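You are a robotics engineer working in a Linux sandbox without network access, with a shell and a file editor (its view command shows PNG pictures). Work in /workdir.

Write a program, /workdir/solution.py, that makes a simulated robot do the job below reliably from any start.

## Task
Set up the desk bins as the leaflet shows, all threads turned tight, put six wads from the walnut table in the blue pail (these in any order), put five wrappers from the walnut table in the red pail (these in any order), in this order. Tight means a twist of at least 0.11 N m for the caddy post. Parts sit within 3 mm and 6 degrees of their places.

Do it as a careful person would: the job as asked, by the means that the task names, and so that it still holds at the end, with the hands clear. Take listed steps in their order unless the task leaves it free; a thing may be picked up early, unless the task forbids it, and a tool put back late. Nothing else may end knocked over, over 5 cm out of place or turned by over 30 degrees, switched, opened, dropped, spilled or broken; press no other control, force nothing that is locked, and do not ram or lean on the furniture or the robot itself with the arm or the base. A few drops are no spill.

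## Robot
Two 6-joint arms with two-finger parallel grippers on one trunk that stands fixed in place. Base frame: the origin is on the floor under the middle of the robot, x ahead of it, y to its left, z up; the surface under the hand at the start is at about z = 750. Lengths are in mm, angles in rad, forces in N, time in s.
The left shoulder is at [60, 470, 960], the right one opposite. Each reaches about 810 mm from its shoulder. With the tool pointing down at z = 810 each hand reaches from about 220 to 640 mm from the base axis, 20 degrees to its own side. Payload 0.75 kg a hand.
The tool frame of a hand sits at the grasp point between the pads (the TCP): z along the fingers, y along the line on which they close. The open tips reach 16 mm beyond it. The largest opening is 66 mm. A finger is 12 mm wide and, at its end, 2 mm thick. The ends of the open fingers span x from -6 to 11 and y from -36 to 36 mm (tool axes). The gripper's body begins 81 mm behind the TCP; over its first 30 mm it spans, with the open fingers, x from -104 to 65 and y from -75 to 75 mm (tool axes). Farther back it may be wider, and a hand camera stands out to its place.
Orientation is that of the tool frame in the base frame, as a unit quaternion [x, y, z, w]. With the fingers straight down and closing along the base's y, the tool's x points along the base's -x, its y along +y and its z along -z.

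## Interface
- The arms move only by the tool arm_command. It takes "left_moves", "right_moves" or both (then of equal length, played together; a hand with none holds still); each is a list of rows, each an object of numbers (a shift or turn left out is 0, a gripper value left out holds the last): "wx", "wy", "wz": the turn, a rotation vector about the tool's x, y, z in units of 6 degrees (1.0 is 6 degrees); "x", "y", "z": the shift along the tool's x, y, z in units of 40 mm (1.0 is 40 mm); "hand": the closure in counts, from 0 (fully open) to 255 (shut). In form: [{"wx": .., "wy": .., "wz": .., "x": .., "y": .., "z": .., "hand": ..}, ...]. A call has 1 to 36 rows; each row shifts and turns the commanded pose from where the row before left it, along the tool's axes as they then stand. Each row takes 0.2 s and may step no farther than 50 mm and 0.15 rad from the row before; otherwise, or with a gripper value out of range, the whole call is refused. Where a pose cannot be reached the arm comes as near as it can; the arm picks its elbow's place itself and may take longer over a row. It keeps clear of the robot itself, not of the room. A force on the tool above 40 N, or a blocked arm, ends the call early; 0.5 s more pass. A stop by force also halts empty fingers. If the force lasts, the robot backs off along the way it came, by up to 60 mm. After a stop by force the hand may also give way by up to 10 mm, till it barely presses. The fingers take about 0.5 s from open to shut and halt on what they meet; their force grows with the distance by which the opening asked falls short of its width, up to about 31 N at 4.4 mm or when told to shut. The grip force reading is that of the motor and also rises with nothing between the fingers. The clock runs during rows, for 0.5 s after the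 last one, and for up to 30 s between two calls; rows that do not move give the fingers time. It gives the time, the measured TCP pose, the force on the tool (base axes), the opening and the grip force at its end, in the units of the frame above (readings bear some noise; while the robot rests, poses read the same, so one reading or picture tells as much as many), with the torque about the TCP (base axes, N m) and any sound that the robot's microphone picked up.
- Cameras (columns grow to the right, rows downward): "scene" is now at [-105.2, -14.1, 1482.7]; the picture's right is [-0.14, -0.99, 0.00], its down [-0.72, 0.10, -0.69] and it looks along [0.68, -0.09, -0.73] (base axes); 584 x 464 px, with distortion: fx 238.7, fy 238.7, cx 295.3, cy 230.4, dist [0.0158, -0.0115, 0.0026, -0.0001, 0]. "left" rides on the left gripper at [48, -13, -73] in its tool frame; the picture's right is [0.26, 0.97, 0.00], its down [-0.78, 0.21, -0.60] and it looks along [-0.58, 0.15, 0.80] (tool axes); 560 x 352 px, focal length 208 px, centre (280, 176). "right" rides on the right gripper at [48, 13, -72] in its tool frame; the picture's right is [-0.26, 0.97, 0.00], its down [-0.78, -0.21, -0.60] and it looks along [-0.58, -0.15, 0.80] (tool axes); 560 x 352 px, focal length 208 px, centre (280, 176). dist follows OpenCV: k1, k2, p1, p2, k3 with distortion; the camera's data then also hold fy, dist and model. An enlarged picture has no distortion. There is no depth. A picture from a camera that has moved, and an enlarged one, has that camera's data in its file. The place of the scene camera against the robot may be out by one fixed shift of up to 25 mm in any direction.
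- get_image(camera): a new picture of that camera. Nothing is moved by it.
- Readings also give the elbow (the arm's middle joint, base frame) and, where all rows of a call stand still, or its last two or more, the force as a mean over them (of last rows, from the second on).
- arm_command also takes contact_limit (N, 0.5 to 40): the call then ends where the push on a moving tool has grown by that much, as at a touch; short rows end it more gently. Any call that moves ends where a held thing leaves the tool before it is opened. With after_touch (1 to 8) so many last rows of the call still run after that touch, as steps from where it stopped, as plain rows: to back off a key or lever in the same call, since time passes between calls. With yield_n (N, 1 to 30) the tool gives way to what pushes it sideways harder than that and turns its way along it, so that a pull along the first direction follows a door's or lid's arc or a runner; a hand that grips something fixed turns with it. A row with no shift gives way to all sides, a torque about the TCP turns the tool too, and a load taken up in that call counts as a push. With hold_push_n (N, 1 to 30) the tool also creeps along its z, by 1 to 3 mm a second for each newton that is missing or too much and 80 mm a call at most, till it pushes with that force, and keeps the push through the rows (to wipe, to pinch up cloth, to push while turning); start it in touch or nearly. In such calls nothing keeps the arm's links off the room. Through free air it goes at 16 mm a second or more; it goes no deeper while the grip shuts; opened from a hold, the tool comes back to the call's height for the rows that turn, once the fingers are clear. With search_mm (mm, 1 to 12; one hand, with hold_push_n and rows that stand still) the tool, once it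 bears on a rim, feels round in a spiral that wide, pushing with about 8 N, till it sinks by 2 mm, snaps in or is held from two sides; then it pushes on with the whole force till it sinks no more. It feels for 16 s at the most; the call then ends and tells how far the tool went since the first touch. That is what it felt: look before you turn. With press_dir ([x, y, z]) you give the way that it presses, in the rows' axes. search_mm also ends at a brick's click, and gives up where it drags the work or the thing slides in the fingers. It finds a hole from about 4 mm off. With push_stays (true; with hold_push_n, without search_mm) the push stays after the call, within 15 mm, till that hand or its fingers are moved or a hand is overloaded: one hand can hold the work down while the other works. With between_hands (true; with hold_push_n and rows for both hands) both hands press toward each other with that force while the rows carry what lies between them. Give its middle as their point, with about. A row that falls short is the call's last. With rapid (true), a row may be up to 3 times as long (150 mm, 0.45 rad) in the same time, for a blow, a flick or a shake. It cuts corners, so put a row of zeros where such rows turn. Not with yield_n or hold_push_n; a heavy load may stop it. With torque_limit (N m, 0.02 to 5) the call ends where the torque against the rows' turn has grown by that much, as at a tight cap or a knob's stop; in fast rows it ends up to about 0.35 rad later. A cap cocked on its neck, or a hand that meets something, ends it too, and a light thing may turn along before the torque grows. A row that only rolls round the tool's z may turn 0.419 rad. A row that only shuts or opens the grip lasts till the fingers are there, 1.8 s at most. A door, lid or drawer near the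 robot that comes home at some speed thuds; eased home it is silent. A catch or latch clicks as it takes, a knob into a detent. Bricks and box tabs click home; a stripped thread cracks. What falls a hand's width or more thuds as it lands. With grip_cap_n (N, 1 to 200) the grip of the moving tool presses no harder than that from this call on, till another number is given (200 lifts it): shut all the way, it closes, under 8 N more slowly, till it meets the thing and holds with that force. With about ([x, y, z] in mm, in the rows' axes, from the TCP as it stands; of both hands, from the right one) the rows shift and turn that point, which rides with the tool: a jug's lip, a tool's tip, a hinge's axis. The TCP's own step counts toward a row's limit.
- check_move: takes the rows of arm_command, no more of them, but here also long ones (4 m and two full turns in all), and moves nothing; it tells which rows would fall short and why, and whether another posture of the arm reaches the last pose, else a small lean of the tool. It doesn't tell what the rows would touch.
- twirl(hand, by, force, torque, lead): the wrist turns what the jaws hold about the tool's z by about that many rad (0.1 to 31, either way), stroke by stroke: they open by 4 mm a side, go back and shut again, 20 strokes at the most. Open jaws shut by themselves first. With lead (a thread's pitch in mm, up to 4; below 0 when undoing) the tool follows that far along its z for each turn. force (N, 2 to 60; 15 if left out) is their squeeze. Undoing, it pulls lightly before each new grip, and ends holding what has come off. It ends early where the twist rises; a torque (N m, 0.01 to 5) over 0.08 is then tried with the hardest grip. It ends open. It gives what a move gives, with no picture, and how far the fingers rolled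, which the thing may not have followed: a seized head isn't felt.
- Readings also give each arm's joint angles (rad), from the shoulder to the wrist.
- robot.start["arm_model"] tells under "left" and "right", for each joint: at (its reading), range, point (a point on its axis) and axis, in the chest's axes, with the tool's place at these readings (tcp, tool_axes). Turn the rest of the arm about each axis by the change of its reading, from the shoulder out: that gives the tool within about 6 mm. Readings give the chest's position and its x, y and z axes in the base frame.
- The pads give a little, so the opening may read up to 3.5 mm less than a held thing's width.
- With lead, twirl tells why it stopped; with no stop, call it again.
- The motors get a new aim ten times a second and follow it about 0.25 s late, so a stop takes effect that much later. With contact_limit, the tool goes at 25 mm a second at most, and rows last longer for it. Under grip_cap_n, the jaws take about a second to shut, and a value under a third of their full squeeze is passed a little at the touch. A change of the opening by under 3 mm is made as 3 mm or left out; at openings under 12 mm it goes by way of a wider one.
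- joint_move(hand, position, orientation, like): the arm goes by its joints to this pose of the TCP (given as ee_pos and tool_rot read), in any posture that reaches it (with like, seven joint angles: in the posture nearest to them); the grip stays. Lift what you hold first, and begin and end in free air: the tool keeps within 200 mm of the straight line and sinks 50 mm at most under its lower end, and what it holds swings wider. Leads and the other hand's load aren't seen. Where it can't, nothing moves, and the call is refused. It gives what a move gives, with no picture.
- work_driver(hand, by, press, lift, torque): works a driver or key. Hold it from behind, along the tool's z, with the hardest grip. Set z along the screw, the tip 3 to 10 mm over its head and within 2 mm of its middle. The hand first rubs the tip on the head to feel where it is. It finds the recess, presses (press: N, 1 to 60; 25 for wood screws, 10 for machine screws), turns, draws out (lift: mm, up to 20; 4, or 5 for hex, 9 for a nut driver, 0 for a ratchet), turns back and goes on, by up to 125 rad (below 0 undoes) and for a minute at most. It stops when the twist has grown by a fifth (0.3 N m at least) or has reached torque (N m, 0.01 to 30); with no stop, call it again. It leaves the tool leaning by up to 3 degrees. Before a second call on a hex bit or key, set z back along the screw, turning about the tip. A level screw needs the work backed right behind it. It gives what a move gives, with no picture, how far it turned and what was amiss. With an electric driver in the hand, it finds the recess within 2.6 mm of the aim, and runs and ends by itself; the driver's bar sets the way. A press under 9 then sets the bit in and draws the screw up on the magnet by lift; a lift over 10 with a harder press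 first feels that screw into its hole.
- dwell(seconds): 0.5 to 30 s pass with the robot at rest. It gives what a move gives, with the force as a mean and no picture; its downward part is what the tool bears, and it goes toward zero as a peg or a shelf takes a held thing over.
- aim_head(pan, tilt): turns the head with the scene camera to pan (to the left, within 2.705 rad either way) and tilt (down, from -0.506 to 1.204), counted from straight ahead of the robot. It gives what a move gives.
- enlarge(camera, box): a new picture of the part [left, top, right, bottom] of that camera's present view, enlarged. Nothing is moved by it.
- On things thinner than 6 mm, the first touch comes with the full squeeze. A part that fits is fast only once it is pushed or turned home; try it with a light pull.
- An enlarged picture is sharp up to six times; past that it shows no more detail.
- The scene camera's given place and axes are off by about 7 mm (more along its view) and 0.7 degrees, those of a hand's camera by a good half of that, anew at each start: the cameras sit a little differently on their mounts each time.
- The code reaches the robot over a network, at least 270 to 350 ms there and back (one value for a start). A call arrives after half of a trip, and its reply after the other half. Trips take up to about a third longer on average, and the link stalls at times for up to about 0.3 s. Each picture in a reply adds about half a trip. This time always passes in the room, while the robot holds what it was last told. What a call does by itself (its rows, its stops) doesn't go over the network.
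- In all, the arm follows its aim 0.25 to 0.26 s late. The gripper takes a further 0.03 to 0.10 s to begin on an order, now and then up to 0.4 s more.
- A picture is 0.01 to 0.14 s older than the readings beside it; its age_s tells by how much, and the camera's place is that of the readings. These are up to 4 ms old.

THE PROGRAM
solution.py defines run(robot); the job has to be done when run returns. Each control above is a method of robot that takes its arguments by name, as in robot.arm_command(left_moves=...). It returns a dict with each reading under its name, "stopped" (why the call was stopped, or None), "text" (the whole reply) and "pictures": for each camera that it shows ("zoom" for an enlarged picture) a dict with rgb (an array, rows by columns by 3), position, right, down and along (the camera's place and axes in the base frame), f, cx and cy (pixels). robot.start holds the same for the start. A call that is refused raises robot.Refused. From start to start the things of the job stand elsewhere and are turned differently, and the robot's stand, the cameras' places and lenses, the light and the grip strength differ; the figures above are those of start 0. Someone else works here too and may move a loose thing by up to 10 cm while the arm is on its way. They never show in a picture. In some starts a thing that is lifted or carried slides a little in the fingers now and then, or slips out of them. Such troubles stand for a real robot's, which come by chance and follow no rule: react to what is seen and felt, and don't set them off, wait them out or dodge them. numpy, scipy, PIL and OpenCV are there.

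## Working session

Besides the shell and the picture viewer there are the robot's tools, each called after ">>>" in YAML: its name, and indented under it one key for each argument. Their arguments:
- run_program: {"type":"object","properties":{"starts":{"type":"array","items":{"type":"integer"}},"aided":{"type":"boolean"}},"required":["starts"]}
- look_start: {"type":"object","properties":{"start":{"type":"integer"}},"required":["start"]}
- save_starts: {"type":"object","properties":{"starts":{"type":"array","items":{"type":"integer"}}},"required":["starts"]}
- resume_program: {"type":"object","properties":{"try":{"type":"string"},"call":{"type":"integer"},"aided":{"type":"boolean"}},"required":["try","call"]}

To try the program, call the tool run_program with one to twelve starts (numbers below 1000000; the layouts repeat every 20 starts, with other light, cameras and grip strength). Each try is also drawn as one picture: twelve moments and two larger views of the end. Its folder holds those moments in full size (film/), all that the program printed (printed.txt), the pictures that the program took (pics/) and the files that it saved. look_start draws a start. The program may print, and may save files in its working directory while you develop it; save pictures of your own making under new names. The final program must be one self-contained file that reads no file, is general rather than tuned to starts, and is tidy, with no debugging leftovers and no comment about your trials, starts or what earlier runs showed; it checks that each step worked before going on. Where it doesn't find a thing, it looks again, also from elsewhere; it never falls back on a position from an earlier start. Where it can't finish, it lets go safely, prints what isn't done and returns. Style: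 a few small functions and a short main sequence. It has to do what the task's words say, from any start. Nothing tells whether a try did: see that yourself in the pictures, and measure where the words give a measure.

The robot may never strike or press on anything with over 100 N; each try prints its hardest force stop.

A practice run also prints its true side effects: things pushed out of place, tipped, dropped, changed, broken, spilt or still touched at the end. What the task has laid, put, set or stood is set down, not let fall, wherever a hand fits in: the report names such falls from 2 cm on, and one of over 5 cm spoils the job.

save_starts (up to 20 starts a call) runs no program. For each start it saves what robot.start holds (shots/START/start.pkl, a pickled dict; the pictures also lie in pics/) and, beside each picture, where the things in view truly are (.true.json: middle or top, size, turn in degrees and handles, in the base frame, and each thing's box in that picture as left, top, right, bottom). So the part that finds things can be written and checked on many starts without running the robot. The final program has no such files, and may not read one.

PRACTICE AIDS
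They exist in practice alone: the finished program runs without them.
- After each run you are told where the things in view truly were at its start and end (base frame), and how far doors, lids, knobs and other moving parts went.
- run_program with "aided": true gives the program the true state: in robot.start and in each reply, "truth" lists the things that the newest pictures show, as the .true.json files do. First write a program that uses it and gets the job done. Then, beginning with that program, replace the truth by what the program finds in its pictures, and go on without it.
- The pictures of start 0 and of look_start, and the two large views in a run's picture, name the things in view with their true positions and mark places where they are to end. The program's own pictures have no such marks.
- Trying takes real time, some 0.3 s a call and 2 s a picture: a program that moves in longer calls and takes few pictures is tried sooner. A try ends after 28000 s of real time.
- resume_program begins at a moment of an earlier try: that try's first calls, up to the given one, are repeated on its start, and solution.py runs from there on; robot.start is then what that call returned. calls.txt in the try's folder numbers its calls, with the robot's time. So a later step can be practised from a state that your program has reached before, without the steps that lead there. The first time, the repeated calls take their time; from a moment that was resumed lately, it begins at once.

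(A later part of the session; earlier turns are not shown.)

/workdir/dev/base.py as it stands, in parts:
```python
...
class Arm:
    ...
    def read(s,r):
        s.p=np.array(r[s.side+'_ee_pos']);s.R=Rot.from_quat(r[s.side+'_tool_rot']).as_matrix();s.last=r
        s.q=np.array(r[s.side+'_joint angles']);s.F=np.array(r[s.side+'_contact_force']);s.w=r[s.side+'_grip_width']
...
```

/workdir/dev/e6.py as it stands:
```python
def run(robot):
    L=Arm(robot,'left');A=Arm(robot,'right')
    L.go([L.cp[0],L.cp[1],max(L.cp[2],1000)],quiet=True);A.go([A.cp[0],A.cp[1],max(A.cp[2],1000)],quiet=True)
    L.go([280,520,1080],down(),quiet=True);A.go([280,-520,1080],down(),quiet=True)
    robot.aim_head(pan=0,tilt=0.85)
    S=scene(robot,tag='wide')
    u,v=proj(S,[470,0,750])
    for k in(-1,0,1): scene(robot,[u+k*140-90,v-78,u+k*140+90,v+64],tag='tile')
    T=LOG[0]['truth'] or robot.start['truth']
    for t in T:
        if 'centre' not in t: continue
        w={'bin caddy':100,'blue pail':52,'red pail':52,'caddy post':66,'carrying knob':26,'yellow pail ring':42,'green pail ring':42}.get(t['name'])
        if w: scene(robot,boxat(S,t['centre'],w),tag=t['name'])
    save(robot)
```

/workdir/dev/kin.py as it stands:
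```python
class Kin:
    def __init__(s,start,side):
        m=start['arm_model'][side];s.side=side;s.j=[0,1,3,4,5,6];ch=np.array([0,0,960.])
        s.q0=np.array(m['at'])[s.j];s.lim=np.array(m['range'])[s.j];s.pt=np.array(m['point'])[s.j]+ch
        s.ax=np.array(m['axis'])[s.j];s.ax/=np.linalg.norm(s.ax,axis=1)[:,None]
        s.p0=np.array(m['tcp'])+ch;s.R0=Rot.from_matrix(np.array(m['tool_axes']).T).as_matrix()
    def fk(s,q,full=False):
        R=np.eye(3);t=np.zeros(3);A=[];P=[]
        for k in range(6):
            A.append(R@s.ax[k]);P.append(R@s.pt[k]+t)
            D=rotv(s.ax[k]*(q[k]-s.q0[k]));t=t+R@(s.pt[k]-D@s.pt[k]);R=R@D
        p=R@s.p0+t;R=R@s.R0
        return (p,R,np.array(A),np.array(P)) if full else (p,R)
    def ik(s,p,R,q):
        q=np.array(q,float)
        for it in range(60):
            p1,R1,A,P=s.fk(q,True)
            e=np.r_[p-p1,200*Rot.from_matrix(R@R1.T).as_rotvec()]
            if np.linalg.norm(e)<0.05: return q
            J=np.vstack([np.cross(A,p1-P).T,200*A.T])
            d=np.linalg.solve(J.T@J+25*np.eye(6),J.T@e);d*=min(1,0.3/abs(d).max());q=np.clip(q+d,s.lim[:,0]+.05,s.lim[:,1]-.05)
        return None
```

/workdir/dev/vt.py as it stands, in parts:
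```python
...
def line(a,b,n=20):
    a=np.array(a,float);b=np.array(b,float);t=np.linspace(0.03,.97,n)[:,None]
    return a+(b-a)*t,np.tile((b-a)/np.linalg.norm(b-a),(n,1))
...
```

View /tmp/m.png

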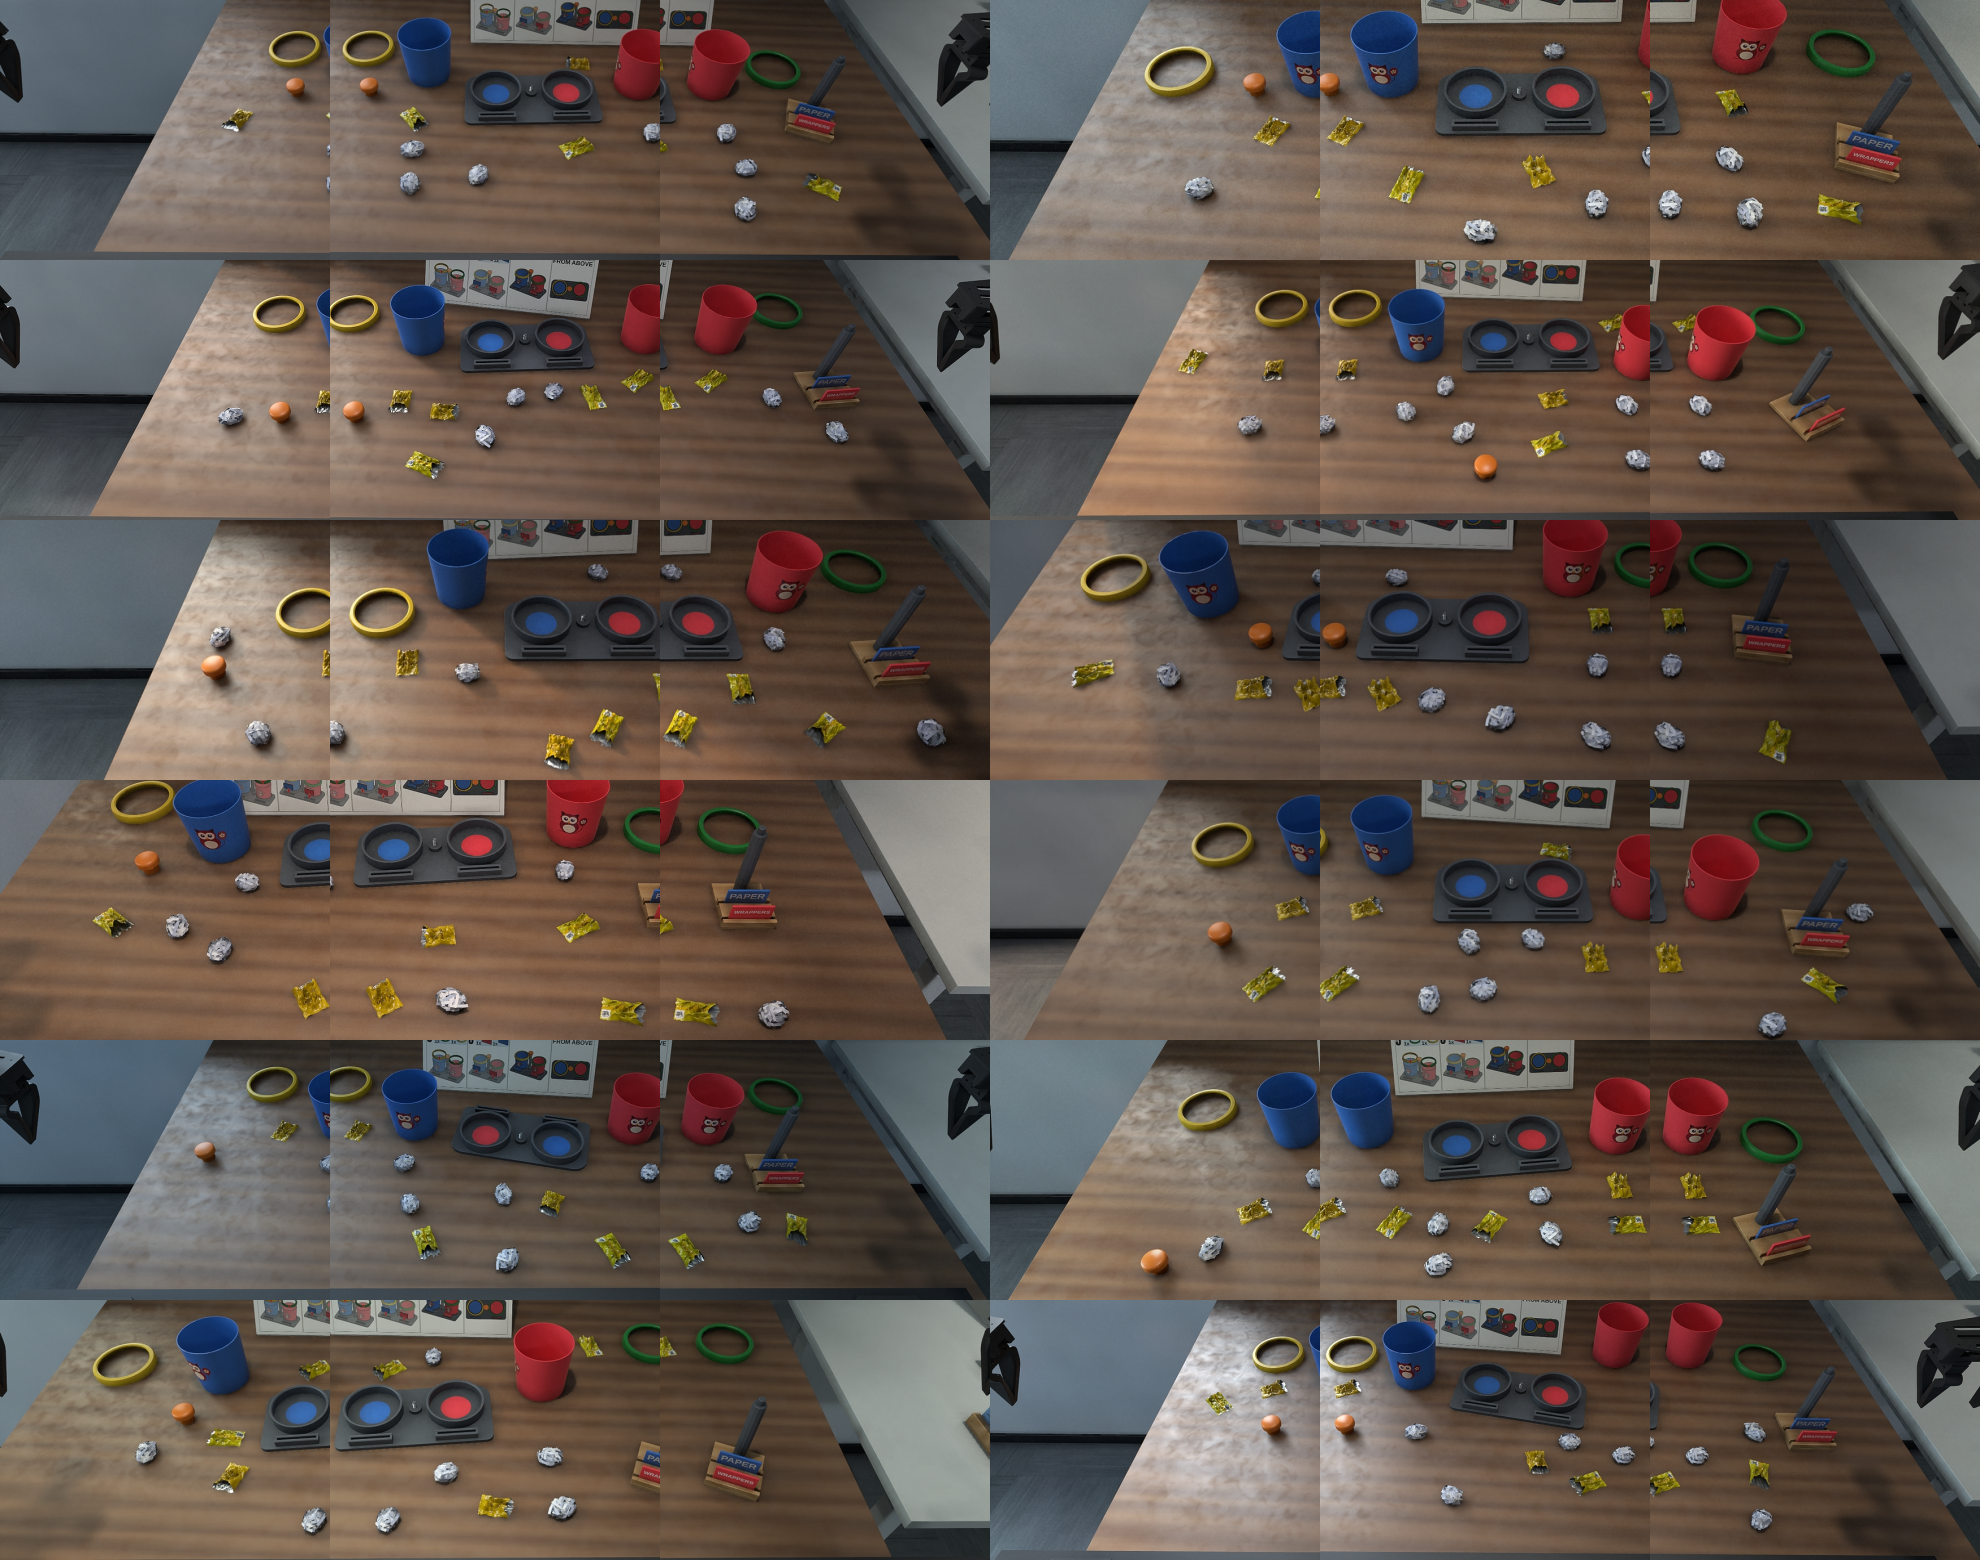

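```bash
cd /workdir; python3 - <<'E'
import pickle,numpy as np,cv2
ims=[]
for s in range(20,32):
    L=pickle.load(open(f'runs/009_start{s}/log.pkl','rb'))['log']
    px=np.vstack([cv2.GaussianBlur(e['pic']['rgb'],(0,0),1.2)[::2,::2].reshape(-1,3) for e in L if e['tag']!='wide'])
    hsv=cv2.cvtColor(px[None].astype(np.float32)/255,cv2.COLOR_RGB2HSV)[0]
    a=np.radians(hsv[:,0]);x=(hsv[:,1]*np.cos(a)*190+200).astype(int);y=(-hsv[:,1]*np.sin(a)*190+200).astype(int)
    ok=hsv[:,2]>0.1
    cnt=np.zeros((400,400));col=np.zeros((400,400,3));np.add.at(cnt,(y[ok],x[ok]),1);np.add.at(col,(y[ok],x[ok]),px[ok])
    im=col/np.maximum(cnt,1)[...,None];im=im/np.maximum(im.max(2,keepdims=True),1)*np.clip(np.log1p(cnt)/4,0,1)[...,None]*255
    im=im[:,:,::-1].astype(np.uint8).copy()
    for r in(.2,.4,.6,.8,1): cv2.circle(im,(200,200),int(r*190),(70,70,70),1)
    for h in range(0,360,30): cv2.line(im,(200,200),(int(200+190*np.cos(np.radians(h))),int(200-190*np.sin(np.radians(h)))),(50,50,50),1)
    ims.append(im)
cv2.imwrite('/tmp/m.png',np.vstack([np.hstack(ims[k:k+4]) for k in(0,4,8)]))
E
```

```text
(no output)
```

View /tmp/m.png

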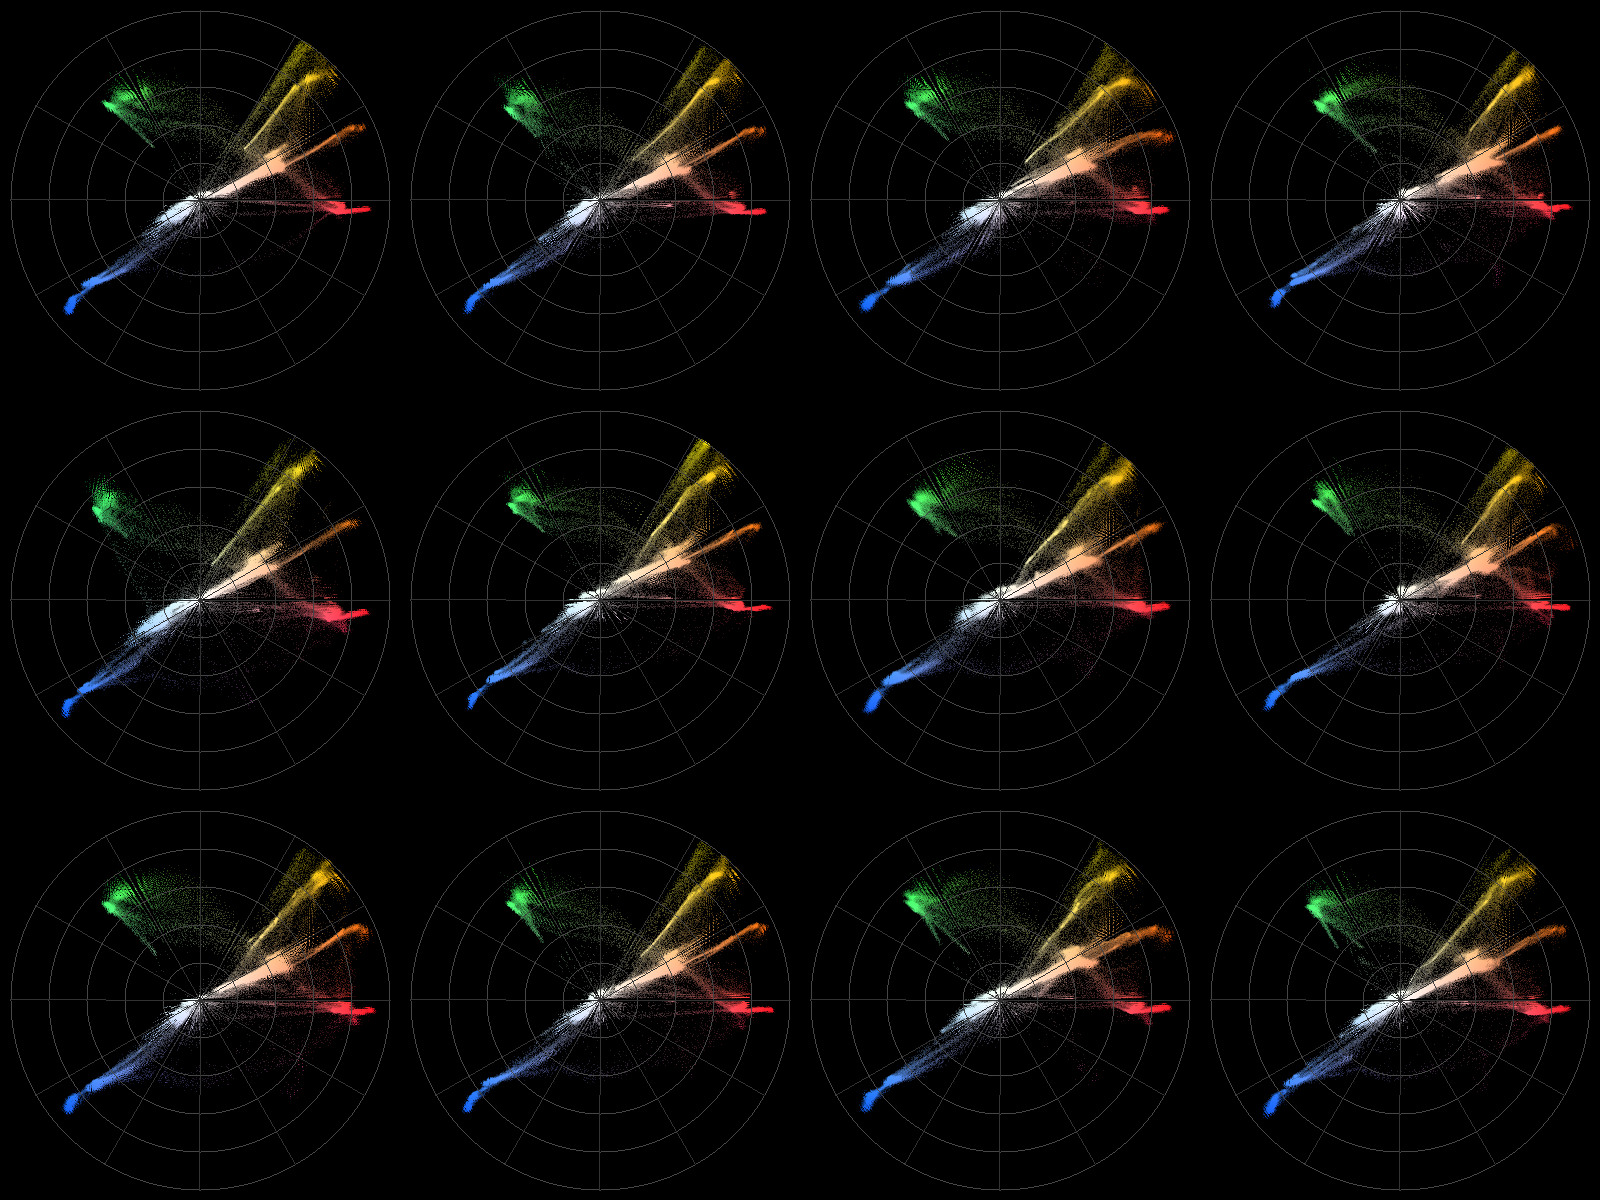

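```bash
cd /workdir; python3 dev/an2.py 005_start13 005_start9 | grep -A1 -E "all\+sag|camera in"; python3 - <<'E'
import pickle,numpy as np
from scipy.spatial.transform import Rotation as Rot
np.set_printoptions(suppress=True,linewidth=200,precision=2)
def rotv(v): return Rot.from_rotvec(np.asarray(v,float)).as_matrix()
exec(open('dev/kin.py').read())
for run in('005_start13','005_start9'):
  D=pickle.load(open(f'dev/cal_{run}.pkl','rb'))
  for side in('right','left'):
    K=Kin(D['start'],side);rows=[r for r in D['rows'] if r['side']==side]
    Q=np.array([r['q'][K.j] for r in rows]);C=np.array([K.ik(r['cp'],r['cR'],q) if K.ik(r['cp'],r['cR'],q) is not None else q*np.nan for r,q in zip(rows,Q)])
    lead=np.degrees(C-Q)[1:];d=np.degrees(np.diff(Q,axis=0))
    print(run,side,[ (round(np.nanmedian(lead[d[:,j]>2,j]),2),round(np.nanmedian(lead[d[:,j]<-2,j]),2)) for j in range(6)])
E
```

```text
005_start13 right camera in tool [ 48.14  12.56 -73.1 ] [0.52 0.58 0.32]
  joints+cam mad [1.26 0.76 1.09 0.43 0.86 0.24] 
--
  all+sag mad [0.58 0.62 0.98 0.26 0.44 0.11] 
     dq [-0.03 -0.56  0.56  0.43  0.97 -6.31] base [ 4.9  -0.65  3.67 -0.44  1.15 -0.09] cam [-5.29 -2.06 -1.9   0.03 -0.19  2.43] sag [ 0.   -0.01 -0.13 -0.39 -0.39  3.13]
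005_start13 left camera in tool [ 48.03 -12.67 -72.05] [0.88 0.69 0.38]
  joints+cam mad [0.87 1.57 2.04 0.44 0.41 0.18] 
--
  all+sag mad [0.89 0.73 1.14 0.34 0.43 0.13] 
     dq [-0.59 -0.99  1.34  2.71 -3.3  -7.3 ] base [-15.55   2.6   15.8   -0.2    0.5    0.59] cam [-7.59 -1.7  15.55  0.   -0.24 -6.05] sag [-0.    0.09 -0.28  1.66  2.58  2.19]
005_start9 right camera in tool [ 48.24  13.02 -72.89] [0.57 0.48 0.37]
  joints+cam mad [0.89 0.67 0.88 0.37 0.65 0.16] 
--
  all+sag mad [0.57 0.42 0.68 0.19 0.37 0.14] 
     dq [ 0.46 -0.19 -0.09 -2.71  1.44  3.77] base [ 3.75  1.58  1.99 -0.55  0.65  0.36] cam [-7.37 -2.67  2.03 -0.29  0.03 -1.78] sag [ 0.   -0.   -0.04 -0.52 -0.39  1.45]
005_start9 left camera in tool [ 48.26 -12.37 -72.39] [0.86 0.75 0.39]
  joints+cam mad [0.76 0.79 0.9  0.33 0.61 0.16] 
--
  all+sag mad [0.68 0.54 0.87 0.18 0.37 0.13] 
     dq [-0.25 -0.68  1.54  1.84 -0.18  1.06] base [ 0.86  0.75 10.52 -0.15  0.5   0.29] cam [ 0.86 -2.97  5.81 -0.17  0.07  2.23] sag [ 0.    0.05 -0.27  0.69  1.32  1.02]
005_start13 right [(np.float64(0.15), np.float64(0.09)), (np.float64(0.29), np.float64(-0.95)), (np.float64(0.35), np.float64(-0.38)), (np.float64(-0.21), np.float64(-0.38)), (np.float64(-0.04), np.float64(-0.06)), (np.float64(0.57), np.float64(0.28))]
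005_start13 left [(np.float64(0.12), np.float64(-0.0)), (np.float64(0.27), np.float64(-0.96)), (np.float64(0.33), np.float64(0.06)), (np.float64(0.05), np.float64(-0.09)), (np.float64(-0.28), np.float64(-0.37)), (np.float64(0.05), np.float64(-0.25))]
005_start9 right [(np.float64(-0.0), np.float64(-0.04)), (np.float64(0.1), np.float64(-1.07)), (np.float64(0.31), np.float64(-0.13)), (np.float64(-0.07), np.float64(0.04)), (np.float64(-0.17), np.float64(-0.38)), (np.float64(0.38), np.float64(0.17))]
005_start9 left [(np.float64(0.06), np.float64(0.04)), (np.float64(0.81), np.float64(-0.41)), (np.float64(-0.43), np.float64(-1.12)), (np.float64(-0.16), np.float64(-0.02)), (np.float64(0.5), np.float64(0.3)), (np.float64(0.06), np.float64(-0.35))]
```

```bash
mkdir -p /workdir/src; cd /workdir; cat > src/10_geometry.py <<'E'
"""Assembles the desk bins after their leaflet, then sorts the litter into them.

Lengths are in mm and angles in rad. Poses are 4x4 matrices in the base frame, with the table at
z = TABLE. The scene camera and both arms are first calibrated on the caddy, whose shape is known.
"""
import itertools
from dataclasses import dataclass, field

import cv2
import numpy as np
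from scipy.optimize import least_squares
from scipy.spatial.transform import Rotation

TABLE = 750.0
DEG = np.pi / 180
X, Y, Z = 0, 1, 2
inverse = np.linalg.inv


class Trouble(Exception):
    """A step has not worked."""


# ---------------------------------------------------------------- geometry

def unit(vectors):
    return vectors / (np.linalg.norm(vectors, axis=-1, keepdims=True) + 1e-12)


def wrap(angle):
    return (angle + np.pi) % (2 * np.pi) - np.pi


def slide(x=0.0, y=0.0, z=0.0):
    """A shift; arrays give a stack of poses."""
    shift = np.stack(np.broadcast_arrays(x, y, z), -1)
    pose = np.tile(np.eye(4), shift.shape[:-1] + (1, 1))
    pose[..., :3, 3] = shift
    return pose


def spin(axis, angle):
    """A turn about X, Y or Z; an array gives a stack of poses."""
    i, j = (axis + 1) % 3, (axis + 2) % 3
    pose = np.tile(np.eye(4), np.shape(angle) + (1, 1))
    pose[..., i, i] = pose[..., j, j] = np.cos(angle)
    pose[..., j, i] = np.sin(angle)
    pose[..., i, j] = -np.sin(angle)
    return pose


def frame(origin, axes):
    pose = slide(*origin)
    pose[:3, :3] = Rotation.from_matrix(axes).as_matrix()
    return pose


def nudged(pose, change):
    """The pose shifted by change[:3] and turned about its origin by the rotation vector change[3:]."""
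    return frame(pose[:3, 3] + change[:3], Rotation.from_rotvec(change[3:]).as_matrix() @ pose[:3, :3])


def change_between(start, end):
    turn = Rotation.from_matrix(end[..., :3, :3] @ np.swapaxes(start[..., :3, :3], -1, -2))
    return np.concatenate([end[..., :3, 3] - start[..., :3, 3], turn.as_rotvec()], -1)


def apply(pose, points):
    return np.asarray(points, float) @ np.swapaxes(pose[..., :3, :3], -1, -2) + (
        pose[:3, 3] if pose.ndim == 2 else pose[..., None, :3, 3])


def on_table(x, y, yaw=0.0, lift=0.0):
    return slide(x, y, TABLE + lift) @ spin(Z, yaw)


def yaw_of(pose):
    return np.arctan2(pose[1, 0], pose[0, 0])


def tilt_of(pose):
    return np.arccos(np.clip(pose[2, 2], -1, 1))


def distance(a, b):
    return np.linalg.norm(a[..., :2, 3] - b[..., :2, 3], axis=-1)


def circle(radius, z, x=0.0, y=0.0, count=72):
    angle = np.linspace(0, 2 * np.pi, count, endpoint=False)
    return np.stack([x + radius * np.cos(angle), y + radius * np.sin(angle), np.full(count, z)], 1)


def lathe(*profile, x=0.0, y=0.0):
    return np.vstack([circle(radius, z, x, y) for radius, z in profile])


def block(xs, ys, zs):
    return np.array(list(itertools.product(xs, ys, zs)), float)


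E
cat > src/20_shapes.py <<'E'
# ---------------------------------------------------------------- the parts of the kit

@dataclass(eq=False)
class Piece:
    """A convex piece of one colour, given by its corners; one in a recess is seen through a window."""
    colour: str
    corners: np.ndarray
    window: np.ndarray = None
    hole: bool = False


@dataclass(eq=False)
class Part:
    """Its frame lies in the middle of its foot, with z up and -y to its front."""
    name: str
    pieces: list
    radius: float
    height: float
    yaws: tuple = (0.0,)

    @property
    def colour(self):
        return self.pieces[0].colour


WELL_X, WELL_Y, SLOT_Y, PLATE = 80.0, 14.0, -62.5, 8.0


def caddy_pieces():
    pieces = [Piece('grey', np.vstack([lathe((14, 0), (14, PLATE), x=x, y=y) for x in (-136, 136) for y in (-60, 60)]))]
    for colour, x in (('blue', -WELL_X), ('red', WELL_X)):
        pieces.append(Piece('grey', lathe((57, PLATE), (57, 30), x=x, y=WELL_Y)))
        pieces.append(Piece('grey', block((x - 40, x + 40), (SLOT_Y - 6.5, SLOT_Y + 6.5), (PLATE, 21.5))))
        pieces.append(Piece(colour, circle(30, PLATE + 0.2, x, WELL_Y), window=circle(51, 30, x, WELL_Y)))
    return pieces


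def pail(colour):
    return Part(f'{colour} pail', [Piece(colour, lathe((48, 0), (58, 120)))], 58, 120)


def ring(colour):
    pieces = [Piece(colour, lathe((63, 0), (63, 12), (59, 16))),
              Piece(colour, circle(53, 16), window=circle(58, 0), hole=True)]
    return Part(f'{colour} ring', pieces, 63, 16)


def sign(colour):
    return Part(f'{colour} sign', [Piece(colour, block((-35, 35), (-2, 2), (0, 42)))], 35, 42,
                tuple(np.arange(-180, 0, 12) * DEG))


CADDY = Part('caddy', caddy_pieces(), 165, 30, tuple(np.arange(-180, 180, 10) * DEG))
POST = Part('post', [Piece('grey', lathe((11, 0), (11, 140))), Piece('grey', lathe((6, 140), (6, 152)))], 11, 152)
KNOB = Part('knob', [Piece('orange', lathe((20, 17), (20, 30), (17, 34))), Piece('orange', lathe((14, 0), (14, 17)))], 20, 34)
BLUE_PAIL, RED_PAIL = pail('blue'), pail('red')
YELLOW_RING, GREEN_RING = ring('yellow'), ring('green')
BLUE_SIGN, RED_SIGN = sign('blue'), sign('red')


E
cat > src/30_vision.py <<'E'
# ---------------------------------------------------------------- seeing

HUES = {'red': (-5, 14, 0.42), 'orange': (25, 11, 0.58), 'yellow': (54, 16, 0.35),
        'green': (130, 35, 0.25), 'blue': (217, 18, 0.45)}  # hue, its spread, least saturation
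ON_TABLE = np.array([30, 30, 0.01, 1e-5, 1e-5, 0.3])  # how far a pose may differ from its guess
FREE = np.array([30, 30, 30, 0.3, 0.3, 0.3])


class View:
    """A picture and the pose of its camera; hidden marks the pixels that show the robot's fingers."""

    def __init__(self, picture, pose):
        self.rgb = cv2.GaussianBlur(picture['rgb'].astype(np.float32), (0, 0), 0.9)
        self.hsv = cv2.cvtColor(self.rgb, cv2.COLOR_RGB2HSV)
        self.f, self.centre, self.pose = picture['f'], np.array([picture['cx'], picture['cy']]) - 0.5, pose
        self.hidden = np.zeros(self.rgb.shape[:2], np.uint8)
        self.masks = {}

    def project(self, points):
        local = (points - self.pose[:3, 3]) @ self.pose[:3, :3]
        return self.centre + self.f * local[..., :2] / np.maximum(local[..., 2:], 5)

    def at_height(self, pixels, z):
        ray = np.insert((np.asarray(pixels) - self.centre) / self.f, 2, 1, axis=-1) @ self.pose[:3, :3].T
        return self.pose[:3, 3] + ray * (z - self.pose[2, 3]) / np.minimum(ray[..., 2:], -0.05)

    def scale(self, points):
        """Pixels to the mm."""
        return self.f / np.maximum((points - self.pose[:3, 3]) @ self.pose[:3, 2], 5)

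    def mask(self, colour):
        if colour not in self.masks:
            hue, saturation, value = cv2.split(self.hsv)
            if colour == 'grey':
                mask = (saturation < 0.42) & (self.rgb[..., 0] - self.rgb[..., 2] < 0.08 * value + 1)
            else:
                middle, spread, least = HUES[colour]
                mask = (abs((hue - middle + 180) % 360 - 180) < spread) & (saturation > least) & (value > 14)
            self.masks[colour] = (mask & (self.hidden == 0)).astype(np.uint8)
        return self.masks[colour]

    def cover(self, points, image=None, value=1):
        """Paints the convex hull of the points."""
        image = np.zeros_like(self.hidden) if image is None else image
        hull = cv2.convexHull(np.clip(self.project(points) * 16, -1e6, 1e6).round().astype(np.int32))
        return cv2.fillConvexPoly(image, hull, value, shift=4)

    def silhouette(self, part, pose, colour=None):
        image = np.zeros_like(self.hidden)
        for piece in part.pieces:
            area = self.cover(apply(pose, piece.corners))
            if piece.window is not None:
                area &= self.cover(apply(pose, piece.window))
            image[area > 0] = not piece.hole and colour in (None, piece.colour)
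        return image


def sample(image, pixels, outside=0):
    pixels = pixels.astype(np.float32)
    return cv2.remap(image, pixels[..., 0], pixels[..., 1], cv2.INTER_LINEAR, borderValue=outside)


def depth_in(hull, pixels):
    """How far the pixels lie inside a convex polygon."""
    along = unit(np.roll(hull, -1, 0) - hull)
    inward = np.stack([-along[:, 1], along[:, 0]], 1)
    return (pixels @ inward.T - (hull * inward).sum(1)).min(1)


def hull_of(view, points):
    pixels = view.project(points)
    order = cv2.convexHull(pixels.astype(np.float32), returnPoints=False)[:, 0]
    return order, pixels[order]


def outline(view, part, pose):
    """For each piece: its colour, the points on its visible outline and their outward normals in the picture."""
    hulls = {piece: hull_of(view, apply(pose, piece.corners)) for piece in part.pieces}
    for piece, (order, hull) in hulls.items():
        steps = np.roll(hull, -1, 0) - hull
        ends = np.cumsum(np.linalg.norm(steps, axis=1))
        places = np.interp(np.linspace(0, ends[-1], int(np.clip(ends[-1] / 5, 24, 160)), endpoint=False),
                           np.r_[0, ends], np.arange(len(ends) + 1))
        side = places.astype(int)
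        corners = piece.corners[order]
        points = corners[side] + (np.roll(corners, -1, 0) - corners)[side] * (places - side)[:, None]
        normals = unit(np.stack([steps[side, 1], -steps[side, 0]], 1))
        pixels = view.project(apply(pose, points))
        seen = np.ones(len(points), bool)
        if piece.window is not None:
            seen &= depth_in(hull_of(view, apply(pose, piece.window))[1], pixels) > 2
        else:
            for other, (_, cover) in hulls.items():
                if other is not piece and other.window is None:
                    seen &= depth_in(cover, pixels) < -1
        if seen.any():
            yield piece.colour, points[seen], normals[seen] * (-1 if piece.hole else 1)


def find_edges(view, colour, pixels, normals, reach):
    """Seeks the edge of a colour along each normal; gives where it is, whether it was found, and whether it is in view."""
    offsets = np.arange(-reach - 3, reach + 3.1, 0.5)
    line = pixels[:, None] + normals[:, None] * offsets[:, None]
    across = 1.5 * np.stack([-normals[:, 1], normals[:, 0]], 1)[:, None]
    rgb = sum(sample(view.rgb, line + k * across) for k in (-1, 0, 1)) / 3
    slope = np.linalg.norm(rgb[:, 7:-5] - rgb[:, 5:-7], axis=2)
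    inside = sample(view.mask(colour).astype(np.float32), line)
    free = sample((view.hidden == 0).astype(np.float32), line) > 0.99
    free = free[:, :-12] & free[:, 12:] & free[:, 6:-6]
    offsets = offsets[6:-6]
    score = slope * inside[:, :-12] * (1 - 0.8 * inside[:, 12:]) * free * np.exp(-0.5 * (offsets / reach) ** 2)
    score = score[:, 1:-1] * (slope[:, 1:-1] >= np.maximum(slope[:, :-2], slope[:, 2:]))
    best, rows = score.argmax(1) + 1, np.arange(len(pixels))
    before, peak, after = (slope[rows, best + k] for k in (-1, 0, 1))
    offset = offsets[best] + 0.25 * (before - after) / np.minimum(before - 2 * peak + after, -1e-6)
    return pixels + normals * offset[:, None], score.max(1) > 1.5, free[:, len(offsets) // 2]


def fit(sights, guess, spread, reaches=(7, 4, 2, 1.2), edges=outline):
    """Draws the outline of a shape onto the edges in the pictures; sights are pairs of a view and the shape.

    Gives the pose and the share of the visible outline that lies on an edge.
    """
    pose, share = guess, 0.0
    for reach in reaches:
        matches, in_view = [], 0
        for view, shape in sights:
            for colour, points, normals in edges(view, shape, pose):
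                placed = apply(pose, points)
                span = float(np.clip(reach * np.median(view.scale(placed)), 2, 40))
                targets, found, free = find_edges(view, colour, view.project(placed), normals, span)
                matches.append((view, points[found], normals[found], targets[found], span))
                in_view += free.sum()
        for _ in range(4):
            normal, gradient, close = np.diag(spread ** -2.0), change_between(pose, guess) / spread ** 2, 0
            for view, points, normals, targets, span in matches:
                placed = apply(pose, points)
                pixels, scale = view.project(placed), view.scale(placed)
                miss = ((targets - pixels) * normals).sum(1)
                outward = -((pixels - view.centre) * normals).sum(1) / view.f
                pull = np.column_stack([normals, outward]) @ view.pose[:3, :3].T * scale[:, None]
                rows = np.hstack([pull, np.cross(placed - pose[:3, 3], pull)])
                weight = 0.3 / (1 + (miss / max(0.7, span / 4)) ** 2)
                normal += rows.T @ (rows * weight[:, None])
                gradient += rows.T @ (weight * miss)
                close += (abs(miss) < np.maximum(1.2, 0.7 * scale)).sum()
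            pose = nudged(pose, np.linalg.solve(normal, gradient))
            share = close / max(in_view, 30)
    return pose, share


def best_shift(view, part, pose, slack):
    """Slides the part's silhouette over the mask of its colour; gives the best score and the pose there."""
    middle = apply(pose, [0, 0, part.height / 2])
    margin = int(np.clip(5 * view.scale(middle), 2, 12))
    shape = view.silhouette(part, pose, part.colour)
    around = cv2.dilate(shape, np.ones((2 * margin + 1,) * 2, np.uint8))
    if shape.sum() < 20:
        return -1.0, pose
    x, y, width, height = cv2.boundingRect(around)
    around -= shape
    template = (shape / shape.sum() - 0.7 * around / max(around.sum(), 1))[y:y + height, x:x + width]
    pad = int(slack * view.scale(middle)) + 1
    mask = np.pad(view.mask(part.colour), pad)[y:y + height + 2 * pad, x:x + width + 2 * pad]
    scores = cv2.matchTemplate(mask.astype(np.float32), template.astype(np.float32), cv2.TM_CCORR)
    _, score, _, peak = cv2.minMaxLoc(scores)
    moved = view.at_height(view.project(middle) + np.array(peak) - pad, middle[2])
    return score, slide(*(moved - middle)) @ pose


def blobs(view, mask, z, least_area):
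    """The middles, at height z, of the mask's patches that are at least so large (mm^2)."""
    _, _, stats, middles = cv2.connectedComponentsWithStats(mask)
    points = view.at_height(middles[1:], z)
    return points[stats[1:, cv2.CC_STAT_AREA] > least_area * view.scale(points) ** 2]


E
cat > dev/lib.py <<'E'
import glob,pickle,sys,time
exec(''.join(open(f).read() for f in sorted(glob.glob('/workdir/src/*.py'))))
np.set_printoptions(suppress=True,linewidth=200,precision=2)
def given(p): return frame(p['position'],np.stack([p['right'],p['down'],p['along']],1))
def overlay(view,items,sc=1.0,g=0.75,raw=None):
    im=cv2.resize((255*(np.clip(view.rgb[:,:,::-1],0,255)/255.)**g).astype(np.uint8),None,fx=sc,fy=sc,interpolation=cv2.INTER_CUBIC)
    for part,pose in items:
        for c,P,n in outline(view,part,pose):
            for u in view.project(apply(pose,P)):
                if np.all(abs(u)<3000): cv2.circle(im,tuple(int(round(k*16)) for k in((u+.5)*sc-.5)),11,(255,255,255) if c!='grey' else (0,255,0),-1,cv2.LINE_AA,4)
    return im
def grid(ims,cols,out='/tmp/m.png'):
    h=max(i.shape[0] for i in ims);w=max(i.shape[1] for i in ims);M=np.zeros((-(-len(ims)//cols)*h,cols*w,3),np.uint8)
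    for k,i in enumerate(ims): M[k//cols*h:k//cols*h+i.shape[0],k%cols*w:k%cols*w+i.shape[1]]=i
    cv2.imwrite(out,M)
NAMES={'bin caddy':CADDY,'blue pail':BLUE_PAIL,'red pail':RED_PAIL,'caddy post':POST,'carrying knob':KNOB,'yellow pail ring':YELLOW_RING,'green pail ring':GREEN_RING,'blue sign':BLUE_SIGN,'red sign':RED_SIGN}
def truepose(t):
    p=NAMES[t['name']];c=t['centre'];return on_table(c[0],c[1],(t['yaw']+0)*DEG,8 if p in(POST,BLUE_SIGN,RED_SIGN) else 0)
E
cat > dev/t1.py <<'E'
exec(open('/workdir/dev/lib.py').read())
ims=[];R={}
for s in range(20,32):
    D=pickle.load(open(f'runs/009_start{s}/log.pkl','rb'));L=D['log']
    T={t['name']:truepose(t) for t in (L[0]['truth']+D['start']['truth'])[::-1] if t['name'] in NAMES and 'centre' in t}
    P={e['tag']:e['pic'] for e in L}
    v=View(P['bin caddy'],given(P['bin caddy']));t0=time.time()
    sc,g=best_shift(v,CADDY,T['bin caddy'],50)
    pose,share=fit([(v,CADDY)],g,FREE,(10,7,4,2,1.2,1.2))
    corr=T['bin caddy']@inverse(pose)
    print(s,round(sc,2),round(share,2),change_between(v.pose,corr@v.pose)/[1,1,1,DEG,DEG,DEG],round(time.time()-t0,2))
    if s==20: ims.append(overlay(v,[(CADDY,pose)]))
    for n,p in NAMES.items():
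        if p is CADDY: continue
        pic=P[n if n in P else 'caddy post'];v=View(pic,corr@given(pic))
        sc,g=best_shift(v,p,T[n],25)
        pose,share=fit([(v,p)],g,ON_TABLE)
        pose2,share2=fit([(v,p)],pose,np.array([30,30,30,1e-5,1e-5,.3]),(3,2,1.2))
        R.setdefault(n,[]).append(np.r_[(pose[:2,3]-T[n][:2,3]),pose2[2,3]-T[n][2,3],sc,share,share2])
        if s==20: ims.append(overlay(v,[(p,pose)]))
for n in R: print(n,np.median(R[n],0),np.std(R[n],0),np.min(R[n],0)[3:])
grid(ims,3)
E
python3 dev/t1.py
```

```text
20 0.88 0.94 [  1.62 -15.4  -30.23  -0.48  -0.28   0.41] 0.05
21 0.93 0.95 [  2.65 -15.08 -16.52  -0.54  -0.24   0.1 ] 0.05
22 0.93 0.92 [ -6.94   2.82 -20.29   0.35  -0.56   0.12] 0.05
23 0.93 0.95 [ -6.95  -4.05 -24.27  -0.44  -0.3   -0.11] 0.05
24 0.92 0.92 [-11.89  10.57 -25.26  -0.46  -0.41  -0.54] 0.05
25 0.92 0.95 [-22.09  -7.55 -10.9    0.22  -0.49   0.15] 0.05
26 0.94 0.94 [-17.11  -5.04 -12.67   0.23  -0.14   0.72] 0.05
27 0.87 0.82 [  5.08  -4.63 -32.27  -0.38  -0.06  -0.69] 0.05
28 0.89 0.95 [  4.36  -6.52 -26.73   0.3   -0.63  -0.29] 0.05
29 0.94 0.95 [ -3.42  -5.7  -20.03  -0.12  -0.59  -0.03] 0.06
30 0.94 0.95 [  0.25  -6.71 -20.19  -0.14  -1.16  -0.33] 0.06
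31 0.94 0.94 [-12.44  -9.27  -8.18  -0.67  -0.39  -0.32] 0.05
blue pail [ 1.22  1.48 -3.65  0.9   0.72  0.65] [1.32 0.75 5.43 0.04 0.08 0.12] [0.87 0.56 0.4 ]
red pail [ 1.18 -0.99 -4.01  0.92  0.69  0.6 ] [1.77 0.54 5.34 0.03 0.12 0.19] [0.88 0.46 0.29]
caddy post [-1.01  0.45  1.52  0.87  0.75  0.75] [9.45 5.42 9.38 0.03 0.21 0.16] [0.8 0.2 0.4]
carrying knob [ -1.45  -0.15 -19.1    0.74   0.64   0.76] [ 1.51  0.59 13.64  0.1   0.09  0.14] [0.53 0.54 0.49]
yellow pail ring [0.55 0.84 6.46 0.88 0.82 0.77] [2.19 1.01 6.82 0.04 0.06 0.05] [0.79 0.67 0.69]
green pail ring [ 0.31 -0.51  7.23  0.9   0.72  0.69] [2.22 0.95 3.61 0.05 0.07 0.04] [0.75 0.53 0.6 ]
blue sign [ 1.76 -2.79 -1.41  0.44  0.57  0.57] [6.34 4.05 6.   0.14 0.02 0.03] [0.22 0.51 0.5 ]
red sign [-1.96  0.76 -6.46  0.75  0.92  0.91] [3.84 2.53 3.28 0.1  0.16 0.16] [0.48 0.58 0.58]
```

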